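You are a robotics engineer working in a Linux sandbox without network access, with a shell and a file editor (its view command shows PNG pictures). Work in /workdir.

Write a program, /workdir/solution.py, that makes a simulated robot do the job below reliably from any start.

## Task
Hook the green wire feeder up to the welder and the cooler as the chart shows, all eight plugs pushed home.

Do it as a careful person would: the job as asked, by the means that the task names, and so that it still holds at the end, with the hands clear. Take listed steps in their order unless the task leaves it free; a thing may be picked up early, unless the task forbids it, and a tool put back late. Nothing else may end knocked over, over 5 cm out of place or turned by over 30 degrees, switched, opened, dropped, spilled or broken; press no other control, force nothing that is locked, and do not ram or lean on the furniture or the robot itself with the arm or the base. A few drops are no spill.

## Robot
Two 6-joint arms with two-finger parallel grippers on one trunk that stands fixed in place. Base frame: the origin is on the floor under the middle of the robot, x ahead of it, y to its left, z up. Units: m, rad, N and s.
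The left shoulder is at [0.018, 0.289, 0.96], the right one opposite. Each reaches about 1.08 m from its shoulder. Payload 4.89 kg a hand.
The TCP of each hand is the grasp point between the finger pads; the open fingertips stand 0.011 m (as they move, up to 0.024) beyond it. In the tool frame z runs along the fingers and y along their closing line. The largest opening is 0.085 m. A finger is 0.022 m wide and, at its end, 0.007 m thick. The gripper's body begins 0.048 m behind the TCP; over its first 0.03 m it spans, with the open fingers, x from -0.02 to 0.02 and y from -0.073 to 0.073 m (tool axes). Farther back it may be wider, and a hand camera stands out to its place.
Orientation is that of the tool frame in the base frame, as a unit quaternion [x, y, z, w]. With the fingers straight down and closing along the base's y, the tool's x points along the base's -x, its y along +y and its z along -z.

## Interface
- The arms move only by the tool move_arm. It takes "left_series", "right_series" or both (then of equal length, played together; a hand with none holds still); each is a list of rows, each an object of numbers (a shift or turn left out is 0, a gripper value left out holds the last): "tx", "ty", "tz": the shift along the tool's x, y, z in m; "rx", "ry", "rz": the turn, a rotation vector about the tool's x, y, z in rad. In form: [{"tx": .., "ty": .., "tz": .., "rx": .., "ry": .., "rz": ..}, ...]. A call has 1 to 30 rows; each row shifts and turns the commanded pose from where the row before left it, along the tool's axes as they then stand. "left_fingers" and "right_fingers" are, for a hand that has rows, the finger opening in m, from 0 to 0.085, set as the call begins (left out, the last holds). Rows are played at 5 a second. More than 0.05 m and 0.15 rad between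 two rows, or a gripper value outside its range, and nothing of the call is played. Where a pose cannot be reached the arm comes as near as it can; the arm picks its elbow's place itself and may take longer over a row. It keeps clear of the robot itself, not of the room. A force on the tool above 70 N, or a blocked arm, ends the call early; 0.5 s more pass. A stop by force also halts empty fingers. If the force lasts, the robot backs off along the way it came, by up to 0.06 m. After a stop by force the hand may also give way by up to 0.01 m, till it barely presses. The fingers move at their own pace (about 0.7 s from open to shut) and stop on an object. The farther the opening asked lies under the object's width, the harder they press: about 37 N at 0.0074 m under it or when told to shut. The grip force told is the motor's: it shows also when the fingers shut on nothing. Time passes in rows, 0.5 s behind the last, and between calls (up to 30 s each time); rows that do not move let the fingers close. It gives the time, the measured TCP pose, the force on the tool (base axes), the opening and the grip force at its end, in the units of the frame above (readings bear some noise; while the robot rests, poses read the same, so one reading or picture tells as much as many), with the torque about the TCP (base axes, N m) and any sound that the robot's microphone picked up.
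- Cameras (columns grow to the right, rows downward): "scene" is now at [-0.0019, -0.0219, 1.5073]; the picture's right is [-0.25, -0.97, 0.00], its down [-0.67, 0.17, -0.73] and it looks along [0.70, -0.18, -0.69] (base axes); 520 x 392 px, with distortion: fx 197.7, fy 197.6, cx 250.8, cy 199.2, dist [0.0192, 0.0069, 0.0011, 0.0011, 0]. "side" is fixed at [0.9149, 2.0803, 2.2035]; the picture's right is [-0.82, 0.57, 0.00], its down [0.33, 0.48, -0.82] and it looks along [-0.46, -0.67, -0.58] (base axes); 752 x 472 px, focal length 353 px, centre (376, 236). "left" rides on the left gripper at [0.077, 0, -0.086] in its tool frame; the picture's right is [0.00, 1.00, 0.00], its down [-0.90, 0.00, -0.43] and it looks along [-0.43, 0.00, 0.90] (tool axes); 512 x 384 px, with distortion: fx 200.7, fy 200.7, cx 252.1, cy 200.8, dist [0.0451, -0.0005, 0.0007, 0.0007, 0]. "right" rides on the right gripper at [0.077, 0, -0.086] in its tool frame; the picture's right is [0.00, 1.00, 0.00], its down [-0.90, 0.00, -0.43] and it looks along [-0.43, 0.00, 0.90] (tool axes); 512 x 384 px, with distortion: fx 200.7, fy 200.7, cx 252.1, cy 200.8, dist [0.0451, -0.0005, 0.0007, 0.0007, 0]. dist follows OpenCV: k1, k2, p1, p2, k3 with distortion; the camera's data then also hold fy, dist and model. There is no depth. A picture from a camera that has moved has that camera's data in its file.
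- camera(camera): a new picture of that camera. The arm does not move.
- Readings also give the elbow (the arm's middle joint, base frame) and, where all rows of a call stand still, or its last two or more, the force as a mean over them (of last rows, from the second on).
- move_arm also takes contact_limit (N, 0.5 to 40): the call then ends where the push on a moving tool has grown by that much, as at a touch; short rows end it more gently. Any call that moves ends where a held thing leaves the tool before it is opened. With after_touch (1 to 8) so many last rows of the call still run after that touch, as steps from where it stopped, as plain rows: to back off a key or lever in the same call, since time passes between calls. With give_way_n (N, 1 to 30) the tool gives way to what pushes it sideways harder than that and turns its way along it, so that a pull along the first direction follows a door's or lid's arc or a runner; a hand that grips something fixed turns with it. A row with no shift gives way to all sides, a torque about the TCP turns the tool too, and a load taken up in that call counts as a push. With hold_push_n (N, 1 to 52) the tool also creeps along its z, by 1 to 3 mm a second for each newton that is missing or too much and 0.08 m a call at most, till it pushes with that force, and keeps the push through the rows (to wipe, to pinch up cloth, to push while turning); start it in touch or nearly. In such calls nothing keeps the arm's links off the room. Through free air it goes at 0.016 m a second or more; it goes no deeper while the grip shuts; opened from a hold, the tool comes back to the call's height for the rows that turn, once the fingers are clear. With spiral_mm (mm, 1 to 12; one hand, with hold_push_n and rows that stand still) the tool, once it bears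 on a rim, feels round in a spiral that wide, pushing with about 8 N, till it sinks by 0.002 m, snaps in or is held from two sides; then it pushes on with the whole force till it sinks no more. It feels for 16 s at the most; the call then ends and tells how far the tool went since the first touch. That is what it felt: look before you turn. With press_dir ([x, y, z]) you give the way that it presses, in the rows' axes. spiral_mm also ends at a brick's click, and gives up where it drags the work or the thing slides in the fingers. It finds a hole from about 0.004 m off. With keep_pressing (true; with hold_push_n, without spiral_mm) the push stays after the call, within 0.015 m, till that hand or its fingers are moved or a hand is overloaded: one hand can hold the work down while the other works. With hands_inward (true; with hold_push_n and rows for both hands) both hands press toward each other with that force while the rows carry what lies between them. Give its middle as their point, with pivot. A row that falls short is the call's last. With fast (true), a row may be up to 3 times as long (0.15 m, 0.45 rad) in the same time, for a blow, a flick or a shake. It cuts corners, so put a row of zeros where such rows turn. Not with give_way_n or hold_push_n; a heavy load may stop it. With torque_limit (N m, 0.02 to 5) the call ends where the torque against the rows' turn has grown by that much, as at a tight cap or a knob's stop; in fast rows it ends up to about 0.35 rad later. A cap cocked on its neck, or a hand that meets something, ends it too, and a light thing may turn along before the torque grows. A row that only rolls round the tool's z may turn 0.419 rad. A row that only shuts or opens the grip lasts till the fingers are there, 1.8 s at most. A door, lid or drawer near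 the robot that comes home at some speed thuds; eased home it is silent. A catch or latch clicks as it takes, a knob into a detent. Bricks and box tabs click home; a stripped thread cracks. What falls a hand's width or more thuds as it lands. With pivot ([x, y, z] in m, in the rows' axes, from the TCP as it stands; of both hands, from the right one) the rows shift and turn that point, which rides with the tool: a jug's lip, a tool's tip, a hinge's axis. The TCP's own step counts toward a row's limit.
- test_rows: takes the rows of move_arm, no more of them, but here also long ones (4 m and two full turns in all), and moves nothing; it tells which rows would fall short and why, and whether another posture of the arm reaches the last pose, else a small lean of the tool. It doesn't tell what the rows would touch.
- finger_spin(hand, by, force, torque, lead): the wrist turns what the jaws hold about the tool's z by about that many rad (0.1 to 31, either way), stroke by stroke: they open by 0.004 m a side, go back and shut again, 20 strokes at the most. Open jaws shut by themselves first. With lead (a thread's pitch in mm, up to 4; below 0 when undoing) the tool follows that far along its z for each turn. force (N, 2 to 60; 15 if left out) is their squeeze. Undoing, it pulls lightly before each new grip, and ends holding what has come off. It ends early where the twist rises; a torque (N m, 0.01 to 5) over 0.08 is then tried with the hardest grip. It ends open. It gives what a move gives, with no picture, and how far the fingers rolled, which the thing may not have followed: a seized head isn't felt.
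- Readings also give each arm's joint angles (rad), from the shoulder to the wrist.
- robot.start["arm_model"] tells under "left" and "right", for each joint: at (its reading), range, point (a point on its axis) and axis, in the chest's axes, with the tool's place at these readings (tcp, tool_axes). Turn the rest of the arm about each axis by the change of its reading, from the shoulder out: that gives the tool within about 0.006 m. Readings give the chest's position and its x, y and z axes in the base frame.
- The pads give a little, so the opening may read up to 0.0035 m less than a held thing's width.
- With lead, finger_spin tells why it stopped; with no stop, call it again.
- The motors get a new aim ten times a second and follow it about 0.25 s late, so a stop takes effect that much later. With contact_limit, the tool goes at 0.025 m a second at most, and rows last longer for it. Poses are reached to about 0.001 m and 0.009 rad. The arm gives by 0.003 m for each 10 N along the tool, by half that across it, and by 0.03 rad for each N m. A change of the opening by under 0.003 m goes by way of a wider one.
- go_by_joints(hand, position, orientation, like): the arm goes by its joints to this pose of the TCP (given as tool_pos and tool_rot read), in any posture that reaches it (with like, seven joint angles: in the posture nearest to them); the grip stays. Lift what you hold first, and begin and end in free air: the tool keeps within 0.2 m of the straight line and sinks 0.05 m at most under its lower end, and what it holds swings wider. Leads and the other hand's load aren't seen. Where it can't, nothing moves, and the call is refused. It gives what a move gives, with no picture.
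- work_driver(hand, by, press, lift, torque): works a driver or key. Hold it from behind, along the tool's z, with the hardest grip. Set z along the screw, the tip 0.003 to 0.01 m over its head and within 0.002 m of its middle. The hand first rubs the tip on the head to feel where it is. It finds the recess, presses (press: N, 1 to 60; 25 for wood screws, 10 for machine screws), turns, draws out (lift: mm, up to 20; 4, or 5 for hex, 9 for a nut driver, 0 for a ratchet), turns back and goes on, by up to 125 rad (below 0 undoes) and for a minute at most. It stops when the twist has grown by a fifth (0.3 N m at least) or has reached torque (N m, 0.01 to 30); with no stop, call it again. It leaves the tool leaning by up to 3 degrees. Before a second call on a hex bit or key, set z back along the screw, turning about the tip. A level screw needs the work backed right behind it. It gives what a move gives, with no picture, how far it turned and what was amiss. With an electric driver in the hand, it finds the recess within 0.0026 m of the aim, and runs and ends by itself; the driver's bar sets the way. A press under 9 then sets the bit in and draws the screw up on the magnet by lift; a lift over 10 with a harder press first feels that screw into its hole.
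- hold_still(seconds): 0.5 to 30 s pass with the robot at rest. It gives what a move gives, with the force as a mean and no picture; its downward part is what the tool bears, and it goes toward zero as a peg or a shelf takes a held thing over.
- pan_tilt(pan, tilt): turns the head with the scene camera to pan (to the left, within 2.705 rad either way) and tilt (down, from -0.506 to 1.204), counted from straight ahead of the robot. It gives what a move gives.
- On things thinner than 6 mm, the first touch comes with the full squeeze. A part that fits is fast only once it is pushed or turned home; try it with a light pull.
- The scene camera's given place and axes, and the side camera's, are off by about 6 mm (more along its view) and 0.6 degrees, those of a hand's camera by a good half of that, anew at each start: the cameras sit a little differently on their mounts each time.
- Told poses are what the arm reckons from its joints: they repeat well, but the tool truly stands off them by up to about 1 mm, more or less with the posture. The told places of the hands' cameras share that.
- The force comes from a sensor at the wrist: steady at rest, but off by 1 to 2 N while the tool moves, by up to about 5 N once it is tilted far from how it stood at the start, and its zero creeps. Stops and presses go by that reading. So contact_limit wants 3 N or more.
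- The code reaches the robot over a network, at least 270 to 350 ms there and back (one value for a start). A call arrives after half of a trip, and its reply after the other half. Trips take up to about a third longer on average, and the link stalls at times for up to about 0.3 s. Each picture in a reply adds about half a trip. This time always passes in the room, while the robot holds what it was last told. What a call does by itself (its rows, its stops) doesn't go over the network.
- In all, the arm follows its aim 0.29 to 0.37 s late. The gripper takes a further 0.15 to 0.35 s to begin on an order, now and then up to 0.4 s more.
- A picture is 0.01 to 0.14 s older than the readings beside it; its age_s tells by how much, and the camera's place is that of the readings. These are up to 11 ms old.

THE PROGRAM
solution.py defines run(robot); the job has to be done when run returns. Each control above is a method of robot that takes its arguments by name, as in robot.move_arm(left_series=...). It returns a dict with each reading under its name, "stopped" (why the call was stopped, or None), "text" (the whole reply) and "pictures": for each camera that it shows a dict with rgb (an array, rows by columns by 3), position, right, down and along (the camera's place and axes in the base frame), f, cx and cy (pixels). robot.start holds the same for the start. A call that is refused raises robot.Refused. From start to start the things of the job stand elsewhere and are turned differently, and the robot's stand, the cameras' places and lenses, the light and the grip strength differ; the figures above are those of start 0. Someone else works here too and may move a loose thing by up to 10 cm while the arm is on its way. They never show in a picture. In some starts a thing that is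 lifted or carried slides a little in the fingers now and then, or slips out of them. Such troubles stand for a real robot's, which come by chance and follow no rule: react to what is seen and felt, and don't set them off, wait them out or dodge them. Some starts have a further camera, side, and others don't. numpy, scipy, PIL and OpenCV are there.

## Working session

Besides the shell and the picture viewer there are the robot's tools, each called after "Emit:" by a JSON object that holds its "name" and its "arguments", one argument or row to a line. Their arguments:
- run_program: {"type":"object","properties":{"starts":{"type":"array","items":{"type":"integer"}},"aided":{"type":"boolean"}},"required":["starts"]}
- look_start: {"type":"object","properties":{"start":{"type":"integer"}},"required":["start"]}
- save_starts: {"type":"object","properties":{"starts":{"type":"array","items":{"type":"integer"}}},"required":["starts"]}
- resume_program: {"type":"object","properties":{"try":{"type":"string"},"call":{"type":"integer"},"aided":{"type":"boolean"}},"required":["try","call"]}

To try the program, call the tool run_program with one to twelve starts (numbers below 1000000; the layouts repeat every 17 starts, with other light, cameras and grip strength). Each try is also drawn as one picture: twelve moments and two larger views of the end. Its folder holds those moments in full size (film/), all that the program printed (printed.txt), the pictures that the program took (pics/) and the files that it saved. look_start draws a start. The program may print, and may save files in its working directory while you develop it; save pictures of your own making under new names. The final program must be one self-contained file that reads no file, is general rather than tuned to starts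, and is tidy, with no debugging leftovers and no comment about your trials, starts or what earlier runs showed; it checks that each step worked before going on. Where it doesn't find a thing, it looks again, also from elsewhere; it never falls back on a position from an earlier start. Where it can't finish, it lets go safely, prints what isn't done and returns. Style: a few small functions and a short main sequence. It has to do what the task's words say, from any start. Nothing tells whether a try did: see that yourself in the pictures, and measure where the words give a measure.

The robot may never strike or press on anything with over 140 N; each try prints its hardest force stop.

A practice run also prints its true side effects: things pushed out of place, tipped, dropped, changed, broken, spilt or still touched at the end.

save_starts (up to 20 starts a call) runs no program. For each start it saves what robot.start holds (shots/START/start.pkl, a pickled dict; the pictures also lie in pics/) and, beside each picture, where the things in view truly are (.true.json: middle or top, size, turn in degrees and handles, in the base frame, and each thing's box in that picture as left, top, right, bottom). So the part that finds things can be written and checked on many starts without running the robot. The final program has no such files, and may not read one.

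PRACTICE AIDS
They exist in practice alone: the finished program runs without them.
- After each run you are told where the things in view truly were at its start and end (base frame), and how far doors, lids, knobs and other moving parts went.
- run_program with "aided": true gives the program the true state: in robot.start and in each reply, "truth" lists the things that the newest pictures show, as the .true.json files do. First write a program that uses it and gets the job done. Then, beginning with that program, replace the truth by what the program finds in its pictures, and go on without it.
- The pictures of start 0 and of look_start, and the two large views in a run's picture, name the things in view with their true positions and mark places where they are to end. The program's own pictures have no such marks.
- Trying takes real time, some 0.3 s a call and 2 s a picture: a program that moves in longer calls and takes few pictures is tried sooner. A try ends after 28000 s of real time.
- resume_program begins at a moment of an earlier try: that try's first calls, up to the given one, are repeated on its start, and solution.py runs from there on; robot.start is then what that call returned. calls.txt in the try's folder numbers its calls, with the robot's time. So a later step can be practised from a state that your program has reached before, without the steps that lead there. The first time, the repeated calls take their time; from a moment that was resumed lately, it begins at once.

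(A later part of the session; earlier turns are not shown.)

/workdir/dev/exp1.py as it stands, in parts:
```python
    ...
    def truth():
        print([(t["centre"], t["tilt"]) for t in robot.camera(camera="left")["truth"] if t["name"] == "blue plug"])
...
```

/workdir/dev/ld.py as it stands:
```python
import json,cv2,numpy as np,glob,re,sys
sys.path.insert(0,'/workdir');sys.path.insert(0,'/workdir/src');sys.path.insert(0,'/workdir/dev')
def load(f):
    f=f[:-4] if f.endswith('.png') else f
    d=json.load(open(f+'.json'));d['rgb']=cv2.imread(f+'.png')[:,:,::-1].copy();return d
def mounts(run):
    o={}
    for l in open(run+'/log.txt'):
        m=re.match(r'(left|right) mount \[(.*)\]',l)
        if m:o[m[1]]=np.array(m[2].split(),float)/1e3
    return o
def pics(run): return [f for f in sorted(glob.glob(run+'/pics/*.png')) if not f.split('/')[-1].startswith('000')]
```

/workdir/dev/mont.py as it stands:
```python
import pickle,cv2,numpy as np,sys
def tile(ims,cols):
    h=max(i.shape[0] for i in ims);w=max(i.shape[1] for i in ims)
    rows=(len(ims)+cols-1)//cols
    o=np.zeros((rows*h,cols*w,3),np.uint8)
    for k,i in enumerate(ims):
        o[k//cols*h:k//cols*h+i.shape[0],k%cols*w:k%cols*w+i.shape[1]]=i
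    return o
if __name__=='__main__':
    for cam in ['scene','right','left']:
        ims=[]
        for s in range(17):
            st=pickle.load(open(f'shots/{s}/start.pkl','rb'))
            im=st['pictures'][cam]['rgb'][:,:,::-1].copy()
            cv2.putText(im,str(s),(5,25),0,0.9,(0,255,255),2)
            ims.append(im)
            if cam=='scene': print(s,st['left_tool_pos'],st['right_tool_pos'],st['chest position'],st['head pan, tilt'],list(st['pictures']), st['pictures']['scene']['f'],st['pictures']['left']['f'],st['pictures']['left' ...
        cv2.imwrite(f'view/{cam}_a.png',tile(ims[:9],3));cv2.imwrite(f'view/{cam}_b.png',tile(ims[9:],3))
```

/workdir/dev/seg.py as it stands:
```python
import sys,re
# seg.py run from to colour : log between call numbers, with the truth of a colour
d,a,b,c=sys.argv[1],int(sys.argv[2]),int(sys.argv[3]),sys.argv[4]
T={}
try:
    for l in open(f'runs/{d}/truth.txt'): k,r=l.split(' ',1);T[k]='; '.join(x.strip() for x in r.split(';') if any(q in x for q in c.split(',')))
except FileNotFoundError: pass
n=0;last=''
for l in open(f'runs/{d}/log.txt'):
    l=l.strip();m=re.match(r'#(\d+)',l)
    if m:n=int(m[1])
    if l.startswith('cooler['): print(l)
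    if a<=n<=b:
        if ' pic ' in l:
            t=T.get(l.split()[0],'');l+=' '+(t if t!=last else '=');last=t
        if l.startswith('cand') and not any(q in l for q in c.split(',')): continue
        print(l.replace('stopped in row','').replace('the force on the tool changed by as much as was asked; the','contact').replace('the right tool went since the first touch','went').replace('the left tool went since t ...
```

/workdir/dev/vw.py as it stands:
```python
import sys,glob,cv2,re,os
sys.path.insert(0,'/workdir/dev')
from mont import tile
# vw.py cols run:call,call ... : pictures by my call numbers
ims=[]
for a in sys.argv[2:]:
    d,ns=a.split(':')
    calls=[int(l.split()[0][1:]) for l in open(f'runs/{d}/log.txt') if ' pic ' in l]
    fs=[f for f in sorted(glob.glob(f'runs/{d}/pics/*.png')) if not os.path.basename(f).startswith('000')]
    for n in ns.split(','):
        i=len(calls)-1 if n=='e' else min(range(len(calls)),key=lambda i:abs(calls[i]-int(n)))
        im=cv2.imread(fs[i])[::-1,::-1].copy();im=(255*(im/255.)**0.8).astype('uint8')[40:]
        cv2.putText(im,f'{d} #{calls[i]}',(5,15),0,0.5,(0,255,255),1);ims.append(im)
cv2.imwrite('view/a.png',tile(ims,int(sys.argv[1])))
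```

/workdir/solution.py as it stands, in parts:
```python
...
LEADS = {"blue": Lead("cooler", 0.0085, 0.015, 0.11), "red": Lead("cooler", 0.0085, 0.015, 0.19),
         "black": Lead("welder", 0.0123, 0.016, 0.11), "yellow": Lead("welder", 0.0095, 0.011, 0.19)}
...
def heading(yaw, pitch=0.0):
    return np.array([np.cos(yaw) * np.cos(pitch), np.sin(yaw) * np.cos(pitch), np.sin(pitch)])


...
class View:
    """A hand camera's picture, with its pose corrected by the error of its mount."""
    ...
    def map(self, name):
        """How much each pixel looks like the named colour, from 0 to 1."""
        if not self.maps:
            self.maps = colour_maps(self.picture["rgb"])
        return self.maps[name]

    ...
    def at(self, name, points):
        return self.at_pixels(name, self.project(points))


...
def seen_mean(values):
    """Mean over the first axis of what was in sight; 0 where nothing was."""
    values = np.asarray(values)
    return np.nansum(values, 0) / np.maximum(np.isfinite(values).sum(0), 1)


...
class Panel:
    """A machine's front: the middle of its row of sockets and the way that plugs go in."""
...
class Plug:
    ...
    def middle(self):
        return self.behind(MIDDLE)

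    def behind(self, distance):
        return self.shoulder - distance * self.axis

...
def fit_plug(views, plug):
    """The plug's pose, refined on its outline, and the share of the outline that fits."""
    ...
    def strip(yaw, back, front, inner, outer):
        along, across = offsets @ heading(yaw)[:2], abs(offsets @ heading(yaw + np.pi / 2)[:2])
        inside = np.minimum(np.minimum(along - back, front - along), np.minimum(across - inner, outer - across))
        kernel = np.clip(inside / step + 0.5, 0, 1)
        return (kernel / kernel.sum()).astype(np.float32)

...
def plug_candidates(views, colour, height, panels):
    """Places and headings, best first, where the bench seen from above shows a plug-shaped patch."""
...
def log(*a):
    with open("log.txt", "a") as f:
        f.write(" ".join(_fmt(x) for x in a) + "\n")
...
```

Emit:
{"name": "run_program", "arguments": {
  "starts": [1,3,15,2,4,7,10,12],
  "aided": true
}}

```text
start 1: the program ran to its end; ended at 447 s after 200 calls; force stops 0; side effects: none; picture: runs/012_start1/film.png
truly, at the start (base frame, m): black power lead middle [0.677, -0.288, 0.747]; black plug middle [0.776, -0.247, 0.752], turned -102.0 degrees; black plug middle [0.752, -0.365, 0.752], turned -101.0 degrees; yellow control lead middle [0.613, -0.285, 0.74]; yellow plug middle [0.735, -0.154, 0.749], turned -89.0 degrees; yellow plug middle [0.741, -0.41, 0.749], turned -89.0 degrees; blue hose middle [0.661, -0.029, 0.745]; blue plug middle [0.75, 0.03, 0.748], turned -91.0 degrees; blue plug middle [0.749, -0.09, 0.748], turned -91.0 degrees; red hose middle [0.698, 0.056, 0.748]; red plug middle [0.797, 0.214, 0.748], turned -73.0 degrees; red plug middle [0.844, -0.046, 0.748], turned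 -80.0 degrees
truly, at the end (base frame, m): black power lead middle [0.778, -0.262, 0.796]; black plug middle [0.869, -0.208, 0.802], turned -94.0 degrees; black plug middle [0.864, -0.326, 0.801], turned -92.0 degrees; yellow control lead middle [0.743, -0.258, 0.772]; yellow plug middle [0.87, -0.139, 0.801], turned -93.0 degrees; yellow plug middle [0.859, -0.392, 0.801], turned -92.0 degrees; blue hose middle [0.78, 0.044, 0.797]; blue plug middle [0.86, 0.107, 0.802], turned -84.0 degrees; blue plug middle [0.879, -0.006, 0.801], turned -90.0 degrees; red hose middle [0.736, 0.043, 0.785]; red plug middle [0.851, 0.172, 0.801], turned -83.0 degrees; red plug middle [0.876, -0.072, 0.801], turned -91.0 degrees
All eight plugs are home.

start 3: the program ran to its end; ended at 999 s after 432 calls; force stops 1, the hardest at 70 N; side effects: none; picture: runs/012_start3/film.png
truly, at the start (base frame, m): black power lead middle [0.722, -0.385, 0.747]; black plug middle [0.792, -0.304, 0.752], turned -75.0 degrees; black plug middle [0.823, -0.42, 0.752], turned -75.0 degrees; yellow control lead middle [0.652, -0.383, 0.744]; yellow plug middle [0.744, -0.228, 0.749], turned -77.0 degrees; yellow plug middle [0.803, -0.481, 0.749], turned -77.0 degrees; blue hose middle [0.725, 0.007, 0.745]; blue plug middle [0.788, 0.094, 0.748], turned -70.0 degrees; blue plug middle [0.829, -0.019, 0.748], turned -70.0 degrees; red hose middle [0.687, 0.044, 0.745]; red plug middle [0.816, 0.166, 0.748], turned -91.0 degrees; red plug middle [0.81, -0.084, 0.748], turned -91.0 degrees
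truly, at the end (base frame, m): black power lead middle [0.801, -0.305, 0.794]; black plug middle [0.873, -0.256, 0.802], turned -92.0 degrees; black plug middle [0.907, -0.356, 0.801], turned -97.0 degrees; yellow control lead middle [0.756, -0.296, 0.77]; yellow plug middle [0.87, -0.187, 0.802], turned -90.0 degrees; yellow plug middle [0.893, -0.419, 0.801], turned -101.0 degrees; blue hose middle [0.778, 0.003, 0.77]; blue plug middle [0.858, 0.081, 0.748], turned -77.0 degrees; blue plug middle [0.872, -0.053, 0.801], turned -90.0 degrees; red hose middle [0.751, -0.02, 0.78]; red plug middle [0.888, 0.106, 0.801], turned -74.0 degrees; red plug middle [0.872, -0.12, 0.801], turned -88.0 degrees
Not done: blue plug at the cooler

start 15: the program ran to its end; ended at 503 s after 221 calls; force stops 0; side effects: none; picture: runs/012_start15/film.png
truly, at the start (base frame, m): black power lead middle [0.714, -0.336, 0.75]; black plug middle [0.8, -0.272, 0.752], turned -88.0 degrees; black plug middle [0.804, -0.394, 0.753], turned -88.0 degrees; yellow control lead middle [0.682, -0.234, 0.744]; yellow plug middle [0.794, -0.093, 0.749], turned -84.0 degrees; yellow plug middle [0.82, -0.351, 0.749], turned -85.0 degrees; blue hose middle [0.729, 0.077, 0.745]; blue plug middle [0.812, 0.144, 0.748], turned -85.0 degrees; blue plug middle [0.822, 0.024, 0.748], turned -85.0 degrees; red hose middle [0.684, 0.091, 0.745]; red plug middle [0.821, 0.204, 0.748], turned -95.0 degrees; red plug middle [0.799, -0.045, 0.748], turned -95.0 degrees
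truly, at the end (base frame, m): black power lead middle [0.801, -0.264, 0.795]; black plug middle [0.872, -0.207, 0.801], turned -91.0 degrees; black plug middle [0.909, -0.306, 0.802], turned -88.0 degrees; yellow control lead middle [0.762, -0.258, 0.774]; yellow plug middle [0.87, -0.137, 0.802], turned -90.0 degrees; yellow plug middle [0.905, -0.37, 0.801], turned -91.0 degrees; blue hose middle [0.787, 0.043, 0.796]; blue plug middle [0.882, 0.101, 0.801], turned -81.0 degrees; blue plug middle [0.871, -0.005, 0.802], turned -87.0 degrees; red hose middle [0.741, 0.037, 0.785]; red plug middle [0.868, 0.165, 0.801], turned -79.0 degrees; red plug middle [0.872, -0.07, 0.802], turned -89.0 degrees
All eight plugs are home.

start 2: the program ran to its end; ended at 500 s after 219 calls; force stops 0; side effects: none; picture: runs/012_start2/film.png
truly, at the start (base frame, m): black power lead middle [0.697, -0.366, 0.747]; black plug middle [0.779, -0.297, 0.752], turned -84.0 degrees; black plug middle [0.792, -0.417, 0.752], turned -84.0 degrees; yellow control lead middle [0.677, -0.381, 0.744]; yellow plug middle [0.783, -0.234, 0.749], turned -82.0 degrees; yellow plug middle [0.819, -0.492, 0.749], turned -82.0 degrees; blue hose middle [0.694, 0.057, 0.745]; blue plug middle [0.795, 0.091, 0.748], turned -106.0 degrees; blue plug middle [0.763, -0.025, 0.748], turned -106.0 degrees; red hose middle [0.643, 0.051, 0.745]; red plug middle [0.779, 0.166, 0.748], turned -94.0 degrees; red plug middle [0.76, -0.083, 0.748], turned -94.0 degrees
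truly, at the end (base frame, m): black power lead middle [0.781, -0.317, 0.796]; black plug middle [0.872, -0.257, 0.802], turned -90.0 degrees; black plug middle [0.866, -0.379, 0.801], turned -88.0 degrees; yellow control lead middle [0.746, -0.316, 0.774]; yellow plug middle [0.87, -0.187, 0.802], turned -90.0 degrees; yellow plug middle [0.866, -0.445, 0.801], turned -88.0 degrees; blue hose middle [0.779, -0.003, 0.797]; blue plug middle [0.864, 0.063, 0.801], turned -83.0 degrees; blue plug middle [0.872, -0.054, 0.802], turned -88.0 degrees; red hose middle [0.736, -0.006, 0.785]; red plug middle [0.854, 0.128, 0.801], turned -82.0 degrees; red plug middle [0.872, -0.119, 0.802], turned -90.0 degrees
All eight plugs are home.

start 4: the program ran to its end; ended at 443 s after 206 calls; force stops 1, the hardest at 70 N; side effects: none; picture: runs/012_start4/film.png
truly, at the start (base frame, m): black power lead middle [0.702, -0.453, 0.747]; black plug middle [0.781, -0.38, 0.752], turned -82.0 degrees; black plug middle [0.799, -0.499, 0.752], turned -81.0 degrees; yellow control lead middle [0.619, -0.457, 0.742]; yellow plug middle [0.727, -0.313, 0.749], turned -83.0 degrees; yellow plug middle [0.76, -0.569, 0.749], turned -83.0 degrees; blue hose middle [0.725, -0.038, 0.745]; blue plug middle [0.831, -0.029, 0.748], turned -119.0 degrees; blue plug middle [0.773, -0.134, 0.748], turned -119.0 degrees; red hose middle [0.677, -0.084, 0.745]; red plug middle [0.81, 0.034, 0.748], turned -93.0 degrees; red plug middle [0.796, -0.216, 0.748], turned -93.0 degrees
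truly, at the end (base frame, m): black power lead middle [0.784, -0.414, 0.794]; black plug middle [0.872, -0.356, 0.802], turned -91.0 degrees; black plug middle [0.873, -0.471, 0.801], turned -87.0 degrees; yellow control lead middle [0.75, -0.413, 0.772]; yellow plug middle [0.869, -0.287, 0.801], turned -90.0 degrees; yellow plug middle [0.874, -0.537, 0.802], turned -87.0 degrees; blue hose middle [0.793, -0.092, 0.797]; blue plug middle [0.892, -0.029, 0.802], turned -84.0 degrees; blue plug middle [0.872, -0.153, 0.802], turned -89.0 degrees; red hose middle [0.752, -0.096, 0.786]; red plug middle [0.884, 0.036, 0.801], turned -84.0 degrees; red plug middle [0.872, -0.219, 0.802], turned -90.0 degrees
All eight plugs are home.

start 7: the program ran to its end; ended at 441 s after 204 calls; force stops 0; side effects: none; picture: runs/012_start7/film.png
truly, at the start (base frame, m): black power lead middle [0.707, -0.37, 0.747]; black plug middle [0.774, -0.286, 0.752], turned -73.0 degrees; black plug middle [0.81, -0.4, 0.752], turned -72.0 degrees; yellow control lead middle [0.643, -0.359, 0.744]; yellow plug middle [0.773, -0.233, 0.749], turned -92.0 degrees; yellow plug middle [0.764, -0.493, 0.749], turned -92.0 degrees; blue hose middle [0.693, 0.027, 0.745]; blue plug middle [0.769, 0.102, 0.748], turned -80.0 degrees; blue plug middle [0.79, -0.016, 0.748], turned -80.0 degrees; red hose middle [0.677, 0.062, 0.745]; red plug middle [0.822, 0.164, 0.748], turned -100.0 degrees; red plug middle [0.781, -0.083, 0.748], turned -99.0 degrees
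truly, at the end (base frame, m): black power lead middle [0.799, -0.295, 0.794]; black plug middle [0.882, -0.246, 0.802], turned -94.0 degrees; black plug middle [0.895, -0.355, 0.801], turned -99.0 degrees; yellow control lead middle [0.755, -0.286, 0.771]; yellow plug middle [0.881, -0.177, 0.802], turned -92.0 degrees; yellow plug middle [0.879, -0.418, 0.801], turned -102.0 degrees; blue hose middle [0.797, 0.01, 0.797]; blue plug middle [0.886, 0.068, 0.801], turned -88.0 degrees; blue plug middle [0.887, -0.045, 0.802], turned -90.0 degrees; red hose middle [0.756, 0.009, 0.785]; red plug middle [0.882, 0.134, 0.801], turned -87.0 degrees; red plug middle [0.885, -0.11, 0.801], turned -91.0 degrees
All eight plugs are home.

start 10: the program ran to its end; ended at 438 s after 196 calls; force stops 0; side effects: none; picture: runs/012_start10/film.png
truly, at the start (base frame, m): black power lead middle [0.716, -0.399, 0.747]; black plug middle [0.82, -0.377, 0.752], turned -112.0 degrees; black plug middle [0.775, -0.488, 0.752], turned -112.0 degrees; yellow control lead middle [0.634, -0.479, 0.744]; yellow plug middle [0.725, -0.323, 0.749], turned -76.0 degrees; yellow plug middle [0.787, -0.576, 0.749], turned -76.0 degrees; blue hose middle [0.706, -0.079, 0.745]; blue plug middle [0.781, -0.002, 0.748], turned -79.0 degrees; blue plug middle [0.805, -0.12, 0.748], turned -78.0 degrees; red hose middle [0.653, -0.039, 0.745]; red plug middle [0.8, 0.061, 0.748], turned -100.0 degrees; red plug middle [0.754, -0.185, 0.748], turned -100.0 degrees
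truly, at the end (base frame, m): black power lead middle [0.791, -0.409, 0.795]; black plug middle [0.872, -0.356, 0.802], turned -92.0 degrees; black plug middle [0.889, -0.463, 0.801], turned -92.0 degrees; yellow control lead middle [0.75, -0.405, 0.773]; yellow plug middle [0.87, -0.287, 0.801], turned -90.0 degrees; yellow plug middle [0.881, -0.528, 0.801], turned -94.0 degrees; blue hose middle [0.781, -0.092, 0.798]; blue plug middle [0.867, -0.031, 0.802], turned -92.0 degrees; blue plug middle [0.872, -0.153, 0.802], turned -90.0 degrees; red hose middle [0.746, -0.091, 0.785]; red plug middle [0.869, 0.035, 0.801], turned -92.0 degrees; red plug middle [0.872, -0.219, 0.801], turned -90.0 degrees
All eight plugs are home.

start 12: the program ran to its end; ended at 539 s after 246 calls; force stops 0; side effects: none; picture: runs/012_start12/film.png
truly, at the start (base frame, m): black power lead middle [0.724, -0.46, 0.747]; black plug middle [0.775, -0.366, 0.752], turned -63.0 degrees; black plug middle [0.831, -0.472, 0.752], turned -62.0 degrees; yellow control lead middle [0.68, -0.441, 0.744]; yellow plug middle [0.804, -0.309, 0.749], turned -89.0 degrees; yellow plug middle [0.808, -0.569, 0.749], turned -89.0 degrees; blue hose middle [0.685, -0.017, 0.745]; blue plug middle [0.775, 0.041, 0.748], turned -91.0 degrees; blue plug middle [0.773, -0.079, 0.748], turned -91.0 degrees; red hose middle [0.666, 0.033, 0.745]; red plug middle [0.832, 0.096, 0.748], turned -114.0 degrees; red plug middle [0.731, -0.133, 0.748], turned -114.0 degrees
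truly, at the end (base frame, m): black power lead middle [0.805, -0.363, 0.794]; black plug middle [0.872, -0.306, 0.802], turned -92.0 degrees; black plug middle [0.916, -0.41, 0.801], turned -92.0 degrees; yellow control lead middle [0.764, -0.357, 0.771]; yellow plug middle [0.87, -0.237, 0.801], turned -90.0 degrees; yellow plug middle [0.908, -0.475, 0.801], turned -95.0 degrees; blue hose middle [0.793, -0.045, 0.797]; blue plug middle [0.892, 0.02, 0.801], turned -80.0 degrees; blue plug middle [0.872, -0.104, 0.802], turned -89.0 degrees; red hose middle [0.749, -0.052, 0.784]; red plug middle [0.879, 0.084, 0.801], turned -79.0 degrees; red plug middle [0.872, -0.169, 0.801], turned -90.0 degrees
All eight plugs are home.
```

```bash
cd /workdir && python dev/sum.py 012 | cut -c1-200
```

```text
== runs/012_start1
 joined True False outer first
red2 t46 #28 y16 gap17 a-0.2 P28!(0,-1.0)
red1 t100 #48 y15 gap17 a1.8 P28!(-0,-0.3)
blue2 t148 #68 y-1 gap17 a0.0 P28!(-1,-0.7)
blue1 t193 #88 y-12 g(.72,.0,-.22,.01,.004) r0.5 gap16 a-0.2 P28!(-4,0.2)
black2 t256 #116 y-12 gap25 a-2.0 P28!(-2,-0.2)
black1 t300 #136 y-47 gap23 a0.5 P28!(-0,0.6)
yellow2 t346 #156 y2 gap18 a0.2 P28!(-1,-0.5)
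yellow1 t388 #176 y-18 gap19 a0.5 P28!(-1,-0.8) check black feeder [  nan 0.898] check black welder [0.781   nan] check yellow welder [ 1. nan] check red feeder [ 1. nan] check blue feeder [ 1. nan]
== runs/012_start10
blue2 t44 #26 y11 gap17 a-1.2 P28!(6,-0.8)
blue1 t92 #46 y19 gap16 a0.5 P28!(3,-0.9)
red2 t139 #66 y-11 gap17 a1.0 P28!(5,-1.0)
red1 t186 #86 y13 gap17 a0.5 P28!(4,-0.5)
black2 t247 #112 y-22 gap25 a-1.0 P28!(2,0.1)
black1 t292 #132 y-32 gap23 a0.0 P28!(1,-0.4)
yellow2 t336 #152 y14 gap19 a0.8 P28!(5,-0.6)
yellow1 t380 #172 y-9 gap19 a0.2 P28!(4,-0.6) check black welder [0.843   nan] check black feeder [  nan 0.897] check yellow welder [ 1. nan] check red feeder [ 1. nan] check blue feeder [ 1. nan]
== runs/012_start12
blue2 t44 #26 y-2 gap17 a-1.2 P28!(-3,-1.0)
blue1 t90 #46 y19 gap16 a-0.5 P28!(-1,-0.5)
red2 t136 #66 y-23 gap17 a0.8 P28!(0,-0.9)
red1 t182 #88 y4 gap16 a0.0 P28!(1,-0.6)
black2 t250 ROOM yellow #116 y1 g(.42,.0,-.22,.01,.01) r0.3 gap19
black2 t282 #131 y27 gap25 a-1.2 P28!(0,-0.1)
black1 t326 #151 y-29 gap23 a0.5 P28-(-17,-0.9) P28-(-17,-0.6) P28-(-7,-0.2) P40-(-5,0.6)
black1 t398 #182 y-30 gap23 a0.5 P28!(-1,0.3)
yellow2 t441 #202 y-0 gap19 a0.8 P28!(1,-0.2)
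yellow1 t482 #222 y-22 gap19 a0.8 P28!(-1,-0.2) check yellow welder [nan nan] check yellow feeder [nan  1.] check black welder [0.825   nan] check red feeder [ 1. nan] check blue feeder [0.998   nan]
== runs/012_start15
blue2 t45 #26 y4 gap17 a-0.8 P28!(0,-0.7)
blue1 t92 #48 y16 gap16 a-0.5 P28!(0,0.5)
red2 t146 ROOM yellow #70 y6 gap19
red2 t190 ROOM yellow #85 y-5 g(.34,.0,.0,.01,.01) r1.8 gap17 a1.5 P28!(1,-0.8)
red1 t236 #107 y9 gap16 a-0.2 P28!(1,0.3)
black2 t305 #135 y0 gap25 a0.2 P28!(1,0.3)
black1 t351 #155 y-17 gap24 a-0.5 P28-(-6,0.4) P40!(0,-1.6)
yellow2 t400 #177 y6 gap19 a0.2 P28!(1,-0.7)
yellow1 t443 #197 y16 g(.72,-.008,.22,.004,.01) r0.7 gap19 a1.0 P28!(-2,-0.6) check black welder [  nan 0.917] check yellow welder [nan  1.] check red feeder [ 1. nan] check blue feeder [ 1. nan]
== runs/012_start2
blue2 t45 #26 y-17 gap17 a-2.0 P28!(4,-1.6)
blue1 t95 #48 y17 gap16 a0.5 P28!(-2,-0.8)
red2 t151 #70 y-4 g(.62,.0,.0,.01,.01) r0.2 gap17 a0.0 P28!(6,-0.6)
red1 t206 #92 y19 gap17 a0.5 P28!(-1,-0.8)
black2 t274 ROOM yellow #120 y8 gap19
black2 t308 #135 y5 gap25 a-2.0 P28!(-2,-0.7)
black1 t353 #155 y-36 gap23 a0.5 P28!(0,0.4)
yellow2 t398 #175 y3 gap19 a0.0 P28!(4,-0.8)
yellow1 t441 #195 y-13 gap19 a0.5 P28!(5,-0.8) check black feeder [  nan 0.692] check black welder [0.695   nan] check blue feeder [ 1. nan] check red feeder [ 1. nan]
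== runs/012_start3
blue2 t46 ROOM red #26 y-1 gap17
blue2 t83 #41 y20 gap17 a-1.8 P28!(4,-0.9)
blue1 t131 #63 y16 gap16 a-1.5 P28-(-10,-0.1) P28-(-10,-0.8) P28-(-12,0.6)
blue1 t208 #92 y16 gap16 a-1.5 P28-(-9,-0.1) P28-(-11,0.2) P28-(-11,0.5)
blue1 t278 #121 y17 gap16 a-1.5 P28-(-9,-0.6) P28-(-10,-2.3) P28-(-14,0.4)
red2 t346 #152 y-0 gap17 a0.2 P28!(4,-1.6)
red1 t400 #174 y13 gap16 a-1.5 P28!(2,-0.5)
black2 t472 #202 y15 gap25 a-1.8 P28!(3,-0.6)
black1 t518 #222 y-30 gap23 a-0.8 P28-(-3,0.2) <#233  stopped in row 12 (right hand): the force on the tool passed its limit at 70 N (the readin []> P40-(-1,-0.0) P28-(-3,-1.9) P40-(-3,-1.8) P28-(-14,
black1 t599 #255 y-32 gap23 a-0.8 P28-(-2,0.5) P40-(-2,0.5) P28-(-3,-2.0) P40-(-3,-2.0) P28-(-14,0.8)
black1 t684 #288 y-30 gap23 a-0.8?0.15 P28-(-3,0.1) P40!(-1,-0.6)
yellow2 t733 #310 y16 fit0.57/0.94 gap19 a-0.2 P28!(4,-0.4)
yellow1 t778 #330 y-10 gap19 a-0.8 P28!(4,-0.9) check yellow welder [ 1. nan] check black welder [0.687   nan] check red cooler [nan  1.] check red feeder [ 1. nan]
blue1 t833 #360 y13 g(.72,.0,.22,.004,.01) r5.5 short42.2
blue1 t857 #369 y12 g(.72,-.008,.22,.004,.01) r3.2 short35.7
blue1 t874 #378 y13 g(.72,.0,.22,.004,.01) r3.0 short41.2 check yellow welder [ 1. nan] check black welder [0.679   nan] check blue feeder [ 1. nan] check red cooler [nan  1.]
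blue1 t911 #399 y14 g(.72,.0,.22,.004,.01) r2.2 short39.5
blue1 t936 #408 y14 g(.72,.0,.22,.004,.01) r2.1 short35.8
blue1 t953 #417 y14 g(.72,.0,.22,.004,.01) r2.5 short40.0 check yellow welder [ 1. nan] check black welder [0.698   nan] check red cooler [ 1. nan] check red feeder [ 1. nan]
== runs/012_start4
blue2 t44 #26 y-28 gap17 a-0.8 P28!(0,-0.8)
blue1 t90 #46 y12 gap16 a1.0 P28!(-0,0.2)
red2 t135 ROOM black <#65  stopped in row 15 (right hand): the force on the tool passed its limit at 70 N (the readin []>
red2 t148 ROOM black
red2 t163 #76 y-3 gap17 a1.0 P28!(3,0.3)
red1 t209 #96 y6 gap17 a1.0 P28!(0,0.4)
black2 t262 #122 y8 gap25 a-0.8 P28!(1,0.0)
black1 t304 #142 y-28 gap23 a0.2 P28!(-1,0.8)
yellow2 t347 #162 y8 g(.34,.0,.0,.01,.01) r0.0 gap18 a1.0 P28!(1,0.6)
yellow1 t387 #182 y-14 gap19 a0.0 P28!(0,-0.3) check black welder [0.672   nan] check blue feeder [ 1. nan] check red feeder [ 1. nan]
== runs/012_start7
blue2 t42 #26 y9 gap17 a-1.0 P28!(4,-0.7)
blue1 t89 #48 y13 gap15 a0.0 P28!(1,-0.9)
red2 t141 #70 y-9 g(.42,.0,.22,.01,.01) r0.3 gap17 a0.8 P28!(4,-0.4)
red1 t192 #92 y9 gap17 a-0.2 P28!(4,-0.7)
black2 t258 #120 y17 gap25 a-1.2 P28!(0,-0.9)
black1 t300 #140 y-33 gap23 a0.2 P28!(-0,-0.3)
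yellow2 t344 #160 y-2 gap19 a0.8 P28!(4,-0.8)
yellow1 t384 #180 y-28 gap19 a0.0 P28!(2,-1.7) check black welder [0.694   nan] check black feeder [  nan 0.869] check yellow welder [ 1. nan] check blue feeder [ 1. nan] check red feeder [ 1. nan]
```

```bash
cd /workdir && python dev/seg.py 012_start3 63 88 blue | grep -v "cand\|grip\|JOB" | cut -c1-140; python dev/seg.py 012_start3 222 250 black | grep -v "cand\|grip\|JOB"| cut -c1-150; python dev/seg.py 012_start12 151 200 black | grep -v "cand\|grip\|JOB"| cut -c1-150;  python dev/seg.py 012_start4 60 72 black | cut -c1-170; python dev/vw.py 3 012_start3:70,229 012_start12:158 012_start4:62,64,68
```

```text
cooler[0.9184 0.0825 0.8029 yaw 18.8] feeder[0.8930 -0.1527 0.8031 yaw 0.2] welder[0.9192 -0.4226 0.8029 yaw -10.5]
#63 pic left blue [0.849, 0.086, 0.748] 17 0; blue [0.872, -0.053, 0.802] 0 -1
refit 0.98 1.00 blue[0.8489 0.0863 0.7481 yaw 16 pitch -6]
short -0.4 depth 21.8
gap 0.016
#70 pic left blue [0.881, 0.034, 0.801] 18 0; blue [0.872, -0.055, 0.802] 3 0
aim [-1.5  1.5] 0.02
#72 t=174.0 left [0.885, 0.0355, 0.8229] F [-2.6  2.1  0.3] gap 0.016  19 (left hand): contact  []
press 28 False [-9.8 -2.5 -0.1] [-2.6  2.1  0.3]
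#76 t=184.1 left [0.8847, 0.0351, 0.8252] F [-3.4  2.7 -1.3] gap 0.016  19 (left hand): contact  []
press 28 False [-10.1  -2.9  -0.8] [-3.4  2.7 -1.3]
#80 t=194.0 left [0.8833, 0.0336, 0.8206] F [-2.9  0.7  0. ] gap 0.016  18 (left hand): contact  []
press 28 False [-11.5  -4.4   0.6] [-2.9  0.7  0. ]
#88 pic left blue [0.848, 0.086, 0.748] 17 0; blue [0.871, -0.053, 0.801] 1 -2
cooler[0.9184 0.0825 0.8029 yaw 18.8] feeder[0.8930 -0.1527 0.8031 yaw 0.2] welder[0.9192 -0.4226 0.8029 yaw -10.5]
#222 pic right black [0.872, -0.257, 0.801] 0 -2; black [0.813, -0.41, 0.752] -30 0
refit 0.96 0.94 black[0.8147 -0.4096 0.7504 yaw -30 pitch -0]
short -0.1 depth 17.6
gap 0.023
#229 pic right black [0.872, -0.256, 0.802] -3 0; black [0.88, -0.348, 0.801] -11 1
aim [-0.75 -0.5 ] 0.14
#231 t=552.4 right [0.8933, -0.3525, 0.8196] F [-2.4 -0.5 -0.4] gap 0.023  24 (right hand): contact []
press 28 False [-3.2 -0.5  0.2] [-2.4 -0.5 -0.4]
#233 t=557.1 right [0.8955, -0.3534, 0.8194] F [-1.8 -1.2  0.8] gap 0.023  12 (right hand): the force on the tool passed its limit at 70 N (the readin
press 40 False [-1.007 -1.405 -0.021] [-1.8 -1.2  0.8]
#237 t=569.2 right [0.8935, -0.3526, 0.8205] F [-2.2 -1.8 -2. ] gap 0.023  25 (right hand): contact []
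press 28 False [-3.  -0.6 -1.9] [-2.2 -1.8 -2. ]
#239 t=574.1 right [0.8939, -0.353, 0.8206] F [-3.7  0.5 -0.4] gap 0.023  13 (right hand): contact []
press 40 False [-2.6 -1.  -1.8] [-3.7  0.5 -0.4]
#243 t=584.4 right [0.8826, -0.3486, 0.8169] F [-4.2  0.1  0. ] gap 0.023  17 (right hand): contact []
press 28 False [-13.9   3.4   0.5] [-4.2  0.1  0. ]
cooler[0.9070 0.0566 0.8006 yaw 11.5] feeder[0.8933 -0.2041 0.8008 yaw -0.2] welder[0.9322 -0.4773 0.8007 yaw -4.5]
#151 pic right black [0.872, -0.307, 0.802] 0 0; black [0.812, -0.456, 0.752] -29 0
refit 0.98 0.94 black[0.8103 -0.4556 0.7511 yaw -29 pitch -2]
short -0.1 depth 17.6
gap 0.023
#158 pic right black [0.872, -0.306, 0.802] -2 0; black [0.89, -0.407, 0.802] -2 -6
aim [ 0.5 -4.5] 0.03
#160 t=358.5 right [0.8856, -0.4075, 0.8163] F [-1.3 -1.5 -1.5] gap 0.023  15 (right hand): contact []
press 28 False [-16.8   0.7  -0.9] [-1.3 -1.5 -1.5]
#164 t=367.2 right [0.8856, -0.4072, 0.8196] F [-1.5 -1.4 -0.6] gap 0.023  15 (right hand): contact []
press 28 False [-16.8   1.   -0.6] [-1.5 -1.4 -0.6]
#168 t=377.7 right [0.8951, -0.4078, 0.814] F [-1.4 -1.5 -1. ] gap 0.023  23 (right hand): contact []
press 28 False [-7.3  0.4 -0.2] [-1.4 -1.5 -1. ]
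#170 t=382.6 right [0.8974, -0.408, 0.8148] F [-2.1 -1.5  1.7] gap 0.023  14 (right hand): contact []
press 40 False [-5.   0.2  0.6] [-2.1 -1.5  1.7]
#178 pic right black [0.872, -0.306, 0.801] -1 -2; black [0.813, -0.457, 0.752] -30 0
#180 pic right =
#182 pic right =
refit 0.96 0.89 black[0.8109 -0.4561 0.7514 yaw -30 pitch -2]
short -0.6 depth 17.6
gap 0.023
#189 pic right black [0.872, -0.306, 0.802] -2 0; black [0.89, -0.408, 0.801] -5 1
aim [0.5 1. ] 0.02
#191 t=432.8 right [0.9013, -0.4084, 0.817] F [-1.6 -0.9  0.4] gap 0.023  27 (right hand): contact ['heard: snap']
press 28 True [-1.266 -0.161  0.273] [-1.6 -0.9  0.4]
pull 6.1 gave 0.1
#198 pic right black [0.872, -0.306, 0.802] -2 0; black [0.916, -0.41, 0.802] -3 -1
#200 pic right =
cooler[0.9089 0.0042 0.8029 yaw 6.7] feeder[0.8922 -0.2545 0.8015 yaw -0.0] welder[0.8980 -0.5367 0.8007 yaw 2.8]
#62 pic right black [0.781, -0.38, 0.752] 8 0; black [0.799, -0.499, 0.752] 9 0
#64 pic right =
cand lift 0.0 score 0.57 share 1.00 black[0.7798 -0.3820 0.7516 yaw 1 pitch -9]
cand lift 0.03 score 0.53 share 0.65 black[0.8979 0.0484 0.7760 yaw 83 pitch -12]
cand lift 0.03 score 0.45 share 0.81 black[0.8577 -0.1879 0.8070 yaw 98 pitch 9]
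in the way black[0.8577 -0.1879 0.8070 yaw 98 pitch 9] goal black[0.8197 -0.3065 0.7518 yaw -0 pitch 0]
grip (0.72, 0.006, -0.22, 0.01, 0.004) risk 33.5 plain 44.6 soft 756
#65 t=148.0 right [0.8436, -0.2629, 0.8764] F [ 1.2 -0.4  1.4] gap 0.039  15 (right hand): the force on the tool passed its limit at 70 N (the readin []
JOB red ['feeder', 'cooler'] 0 148.0
#67 pic right =
#69 pic right =
cand lift 0.0 score 0.57 share 1.00 black[0.7803 -0.3828 0.7505 yaw 1 pitch -8]
cand lift 0.03 score 0.53 share 0.54 black[0.9000 0.0493 0.7739 yaw 95 pitch -1]
cand lift 0.03 score 0.47 share 0.81 black[0.8576 -0.1879 0.8072 yaw 97 pitch 8]
in the way black[0.8576 -0.1879 0.8072 yaw 97 pitch 8] goal black[0.8197 -0.3065 0.7518 yaw -0 pitch 0]
grip (0.72, 0.006, -0.22, 0.01, 0.004) risk 32.7 plain 43.9 soft 685
JOB red ['feeder', 'cooler'] 0 163.3
#72 pic right =
```

View /workdir/view/a.png

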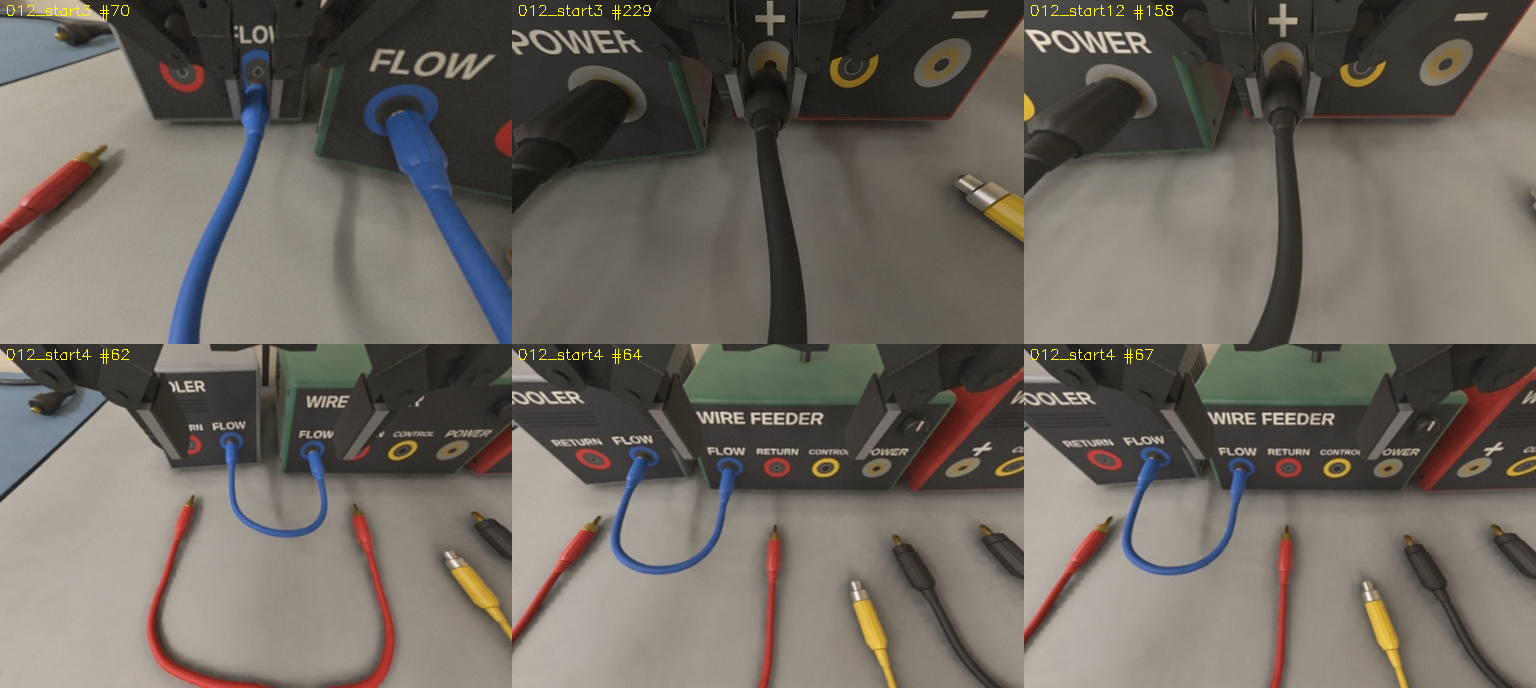

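```bash
cd /workdir && cat > dev/looks.py <<'E'
import sys,glob,re,os,numpy as np
sys.path.insert(0,'/workdir');sys.path.insert(0,'/workdir/dev')
import solution as S
S.log=lambda *a:None
from ld import load
def looks(d):
    T={}
    for l in open(d+'/truth.txt'):
        k,r=l.split(' ',1);T[k]=[(m[0],np.array(eval(m[1])),float(m[2]),float(m[3])) for m in re.findall(r'(\w+) (\[.*?\]) (\S+) ([-\d]+)',r)]
    fs=[f for f in sorted(glob.glob(f'{d}/pics/*.png')) if not os.path.basename(f).startswith('000')]
    i=-1;M={};P={};want=0
    for l in open(d+'/log.txt'):
        l=l.strip()
        if ' mount ' in l: M[l.split()[0]]=np.array(l[l.find('[')+1:-1].split(),float)/1e3
        if l.startswith('cooler['):
            for m in re.findall(r'(\w+)\[(\S+) (\S+) (\S+) yaw (\S+)\]',l): P[m[0]]=S.Panel(m[0],np.array(m[1:4],float),np.radians(float(m[4])))
        if l.startswith('JOB'): c=l.split()[1];want=2;V=[]
        if ' pic ' in l:
            k=l.split()[0];hand=l.split()[2];i+=1
            if want:
                V.append(S.View(load(fs[i]),M[hand]));want-=1
                if not want: yield k,c,V,P,T.get(k,[])
E
cat > dev/t8.py <<'E'
from looks import *
from multiprocessing import Pool
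import pickle
def one(d):
    R=[]
    for k,c,V,P,T in looks(d):
        bench=np.median([p.middle[2] for p in P.values()])-S.SOCKET_HEIGHT
        for col in S.LEADS:
            if col!='black' and col!=c: continue
            for lift in (0,0.015,0.03):
                for g,score in S.plug_candidates(V,col,bench+S.LEADS[col].radius+lift,P):
                    p,share=S.fit_plug(V,g)
                    if share<0.4: continue
                    pin=S.seen_mean([v.at("brass",p.behind(np.array([[-0.008],[-0.011]]))) for v in V]).max()
                    side=S.heading(p.yaw+np.pi/2);r=S.LEADS[col].radius
                    ax=p.behind(np.array([[0.012],[0.02],[0.03],[0.04]]))
                    fl=[S.seen_mean([v.at(col,ax+s*(r+0.008)*side).mean() for v in V]) for s in (-1,1)]
                    body=np.fmin(*[v.at(col,ax).mean() for v in V])
                    nv=sum(np.isfinite(v.at(col,ax).mean()) for v in V)
                    cen=p.shoulder-(S.BOOT-S.LEADS[col].pin)/2*p.axis
                    tt=[t for t in T if t[0]==col and np.linalg.norm(t[1]-cen)<0.015 and abs((np.degrees(p.yaw)-t[2]+180)%360-180)<25]
                    R.append((d[5:],k,c,col,lift,score,share,pin,min(fl),max(fl),body,nv,p.middle[2]-bench,np.degrees(p.yaw),tt[0][1][2] if tt else 0,*cen[:2]))
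    return R
if __name__=='__main__':
    ds=sorted(sum((glob.glob(f'runs/{a}*') for a in sys.argv[1:]),[]))
    with Pool(6) as p: R=sum(p.map(one,ds),[])
    pickle.dump(R,open('dev/t8.pkl','wb'));print(len(R))
E
nproc; export OMP_NUM_THREADS=1; time python dev/t8.py 009 010 012
cat > dev/t8b.py <<'E'
import pickle,numpy as np
R=pickle.load(open('dev/t8.pkl','rb'))
f=lambda r:' '.join(x if isinstance(x,str) else f'{x:.3g}' for x in r)
print('lift score share pin flmin flmax body nv h yaw truez x y')
bad=[r for r in R if not r[14] and r[6]>0.5 and (r[3]!='black' or r[7]>0.2 or r[6]>0.8)]
print(len(bad),'false accepted')
for r in bad[:45]: print(f(r))
for col in ('black','blue','red','yellow'):
  G=np.array([r[4:] for r in R if r[3]==col and r[2]==col and 0<r[14]<0.79 and r[4]==0],float)
  print(col,len(G));print(np.percentile(G[:,1:9],[0,2,10,90,100],axis=0).round(2))
E
python dev/t8b.py
```

```text
2
1248
lift score share pin flmin flmax body nv h yaw truez x y
84 false accepted
009_start0 #102 black black 0.03 0.496 0.667 0.217 0 0.511 1 2 0.0251 -99.7 0 0.921 -0.464
009_start0 #142 yellow black 0.03 0.463 0.567 0.3 0.426 0.93 1 2 0.0276 -96.3 0 0.919 -0.461
009_start0 #162 yellow black 0.03 0.497 0.509 0.374 0.429 0.497 1 1 0.0497 -107 0 0.892 -0.459
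009_start6 #18 blue black 0.03 0.55 0.602 1 0.113 0.484 0.894 1 0.044 -4.88 0 0.779 -0.329
009_start6 #58 red black 0.03 0.473 0.519 0.602 0.0997 0.626 0.887 1 0.0414 -3.39 0 0.78 -0.334
009_start6 #102 black black 0.03 0.471 0.606 0.418 0.054 0.331 0.937 2 0.0246 -92.1 0 0.914 -0.556
009_start6 #117 black black 0.03 0.465 0.606 0.45 0.0488 0.274 0.915 2 0.0233 -94.6 0 0.914 -0.556
009_start6 #177 yellow black 0.03 0.559 0.602 0.498 0.243 0.392 0.99 1 0.0508 -97.7 0 0.889 -0.554
009_start6 #177 yellow black 0.03 0.509 0.509 1 0 0.255 0.75 1 0.0421 -96.3 0 0.881 -0.169
010_start1 #60 red red 0.015 0.449 0.583 0.471 0 0 0.0552 2 0.0305 2.22 0 0.847 -0.0317
010_start1 #115 black black 0.03 0.519 0.556 0.258 0.415 0.534 0.997 2 0.0262 -89.2 0 0.889 -0.469
010_start11 #106 black black 0.03 0.456 0.6 0.414 0 0.251 0.988 2 0.0292 -95.7 0 0.912 -0.507
010_start11 #121 black black 0.03 0.475 0.708 0.479 0 0.275 0.993 2 0.0268 -92.6 0 0.915 -0.508
010_start11 #161 yellow black 0.03 0.476 0.567 0.413 0.231 0.842 0.984 2 0.0266 -91.8 0 0.915 -0.508
010_start11 #161 yellow yellow 0.03 0.744 0.704 0.691 0 0.341 1 1 0.0286 -27.3 0 0.729 -0.473
010_start14 #33 blue black 0.03 0.591 0.509 0.842 0.00786 0.129 0.593 1 0.0288 28.3 0 0.721 -0.367
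010_start14 #73 red black 0.03 0.803 0.648 1 0 0.0211 0.778 1 0.0399 22.8 0 0.716 -0.366
010_start14 #113 black black 0.03 0.47 0.529 0.449 0.0849 0.455 0.978 2 0.0388 -104 0 0.885 -0.586
010_start14 #148 black black 0.03 0.504 0.552 0.385 0.111 0.251 1 1 0.0411 -104 0 0.883 -0.595
010_start14 #168 yellow yellow 0 0.859 0.787 0.695 0 0.000469 1 1 0.0241 -30.7 0 0.74 -0.59
010_start14 #168 yellow yellow 0.015 0.877 0.833 0.7 0 0.00165 1 1 0.0279 -32.5 0 0.739 -0.587
010_start14 #168 yellow yellow 0.03 0.853 0.833 0.728 0 0.000362 1 1 0.0307 -33.8 0 0.738 -0.585
010_start14 #188 yellow black 0.03 0.533 0.64 0.506 0.24 0.27 1 1 0.0328 -100 0 0.892 -0.599
010_start15 #77 red black 0.03 0.468 0.515 0.404 0.341 0.714 0.973 2 0.031 71.7 0 0.932 -0.306
010_start15 #121 black black 0.03 0.509 0.739 0.313 0 0.313 1 1 0.0263 -90.4 0 0.933 -0.444
010_start15 #159 black black 0.03 0.547 0.509 0.375 0.25 0.435 1 1 0.0469 -89.6 0 0.913 -0.436
010_start15 #168 black black 0.03 0.476 0.529 0.214 0.384 0.62 1 2 0.045 84.6 0 0.913 -0.292
010_start15 #204 yellow black 0.03 0.492 0.667 0.363 0 0.344 1 2 0.0258 -93.3 0 0.932 -0.442
010_start15 #222 yellow black 0.03 0.504 0.667 0.293 0 0.326 1 2 0.0265 -92.3 0 0.932 -0.442
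010_start15 #242 yellow black 0.03 0.503 0.602 0.333 0.25 0.431 1 1 0.0489 -97.4 0 0.91 -0.443
010_start15 #251 yellow black 0.03 0.48 0.556 0.389 0.25 0.4 1 1 0.045 -96.8 0 0.914 -0.443
010_start15 #260 yellow black 0.03 0.541 0.602 0.39 0.25 0.412 1 1 0.0465 -97 0 0.912 -0.443
010_start3 #187 red red 0.015 0.463 0.542 0.254 0 0 0.194 1 0.0268 -169 0 0.732 0.134
010_start3 #263 black black 0.03 0.49 0.576 0.336 0.15 0.25 0.995 2 0.0259 -102 0 0.911 -0.496
010_start3 #283 black black 0.03 0.564 0.655 0.374 0.0296 0.249 0.999 1 0.0268 -94 0 0.911 -0.497
010_start3 #327 yellow black 0.015 0.458 0.621 0.207 0.202 0.989 0.9 2 0.017 -110 0 0.905 -0.495
010_start3 #327 yellow black 0.03 0.594 0.75 0.471 0.297 0.419 1 1 0.0251 -107 0 0.911 -0.497
010_start5 #143 black black 0.03 0.456 0.567 0.317 0.0892 0.163 0.93 2 0.0254 -89.4 0 0.895 -0.596
010_start5 #168 black black 0.03 0.446 0.567 0.297 0.072 0.109 0.935 2 0.0243 -89.7 0 0.896 -0.597
010_start5 #208 yellow black 0.03 0.438 0.679 0.323 0.116 0.232 0.966 2 0.0252 -97.6 0 0.895 -0.597
010_start8 #141 black black 0.03 0.488 0.667 0.431 0.248 0.28 1 1 0.0273 -113 0 0.897 -0.498
010_start8 #166 black black 0.03 0.508 0.633 0.46 0.24 0.25 1 1 0.025 -114 0 0.899 -0.499
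010_start8 #190 yellow black 0.03 0.485 0.528 0.448 0.165 0.527 1 2 0.0263 -101 0 0.9 -0.497
010_start8 #210 yellow black 0.03 0.505 0.731 0.66 0.345 0.347 1 1 0.0244 -106 0 0.901 -0.499
010_start9 #18 blue black 0.03 0.841 0.509 1 0 0.394 0.779 1 0.0264 13.7 0 0.771 -0.39
black 77
[[0.54 0.69 0.33 0.   0.   0.47 2.   0.01]
 [0.55 0.72 0.57 0.   0.   0.52 2.   0.01]
 [0.59 0.88 0.68 0.   0.02 0.69 2.   0.01]
 [0.79 1.   1.   0.1  0.34 0.97 2.   0.01]
 [0.83 1.   1.   0.22 0.66 1.   2.   0.02]]
blue 72
[[0.55 0.64 0.51 0.   0.   0.   2.   0.  ]
 [0.63 0.78 0.71 0.   0.   0.5  2.   0.01]
 [0.75 0.86 0.95 0.   0.   0.99 2.   0.01]
 [0.85 1.   1.   0.   0.   1.   2.   0.01]
 [0.9  1.   1.   0.   0.   1.   2.   0.01]]
red 67
[[0.62 0.69 0.39 0.   0.   0.   1.   0.01]
 [0.77 0.81 0.47 0.   0.   1.   2.   0.01]
 [0.81 0.91 0.83 0.   0.   1.   2.   0.01]
 [0.89 1.   1.   0.   0.   1.   2.   0.01]
 [0.91 1.   1.   0.   0.   1.   2.   0.02]]
yellow 61
[[0.65 0.56 0.   0.   0.   0.5  1.   0.01]
 [0.66 0.59 0.   0.   0.   0.95 1.2  0.01]
 [0.7  0.67 0.01 0.   0.   0.97 2.   0.01]
 [0.87 0.81 0.61 0.03 0.1  1.   2.   0.01]
 [0.89 0.86 0.7  0.1  0.35 1.   2.   0.02]]
real	8m43.022s
user	16m29.490s
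sys	0m10.055s
```

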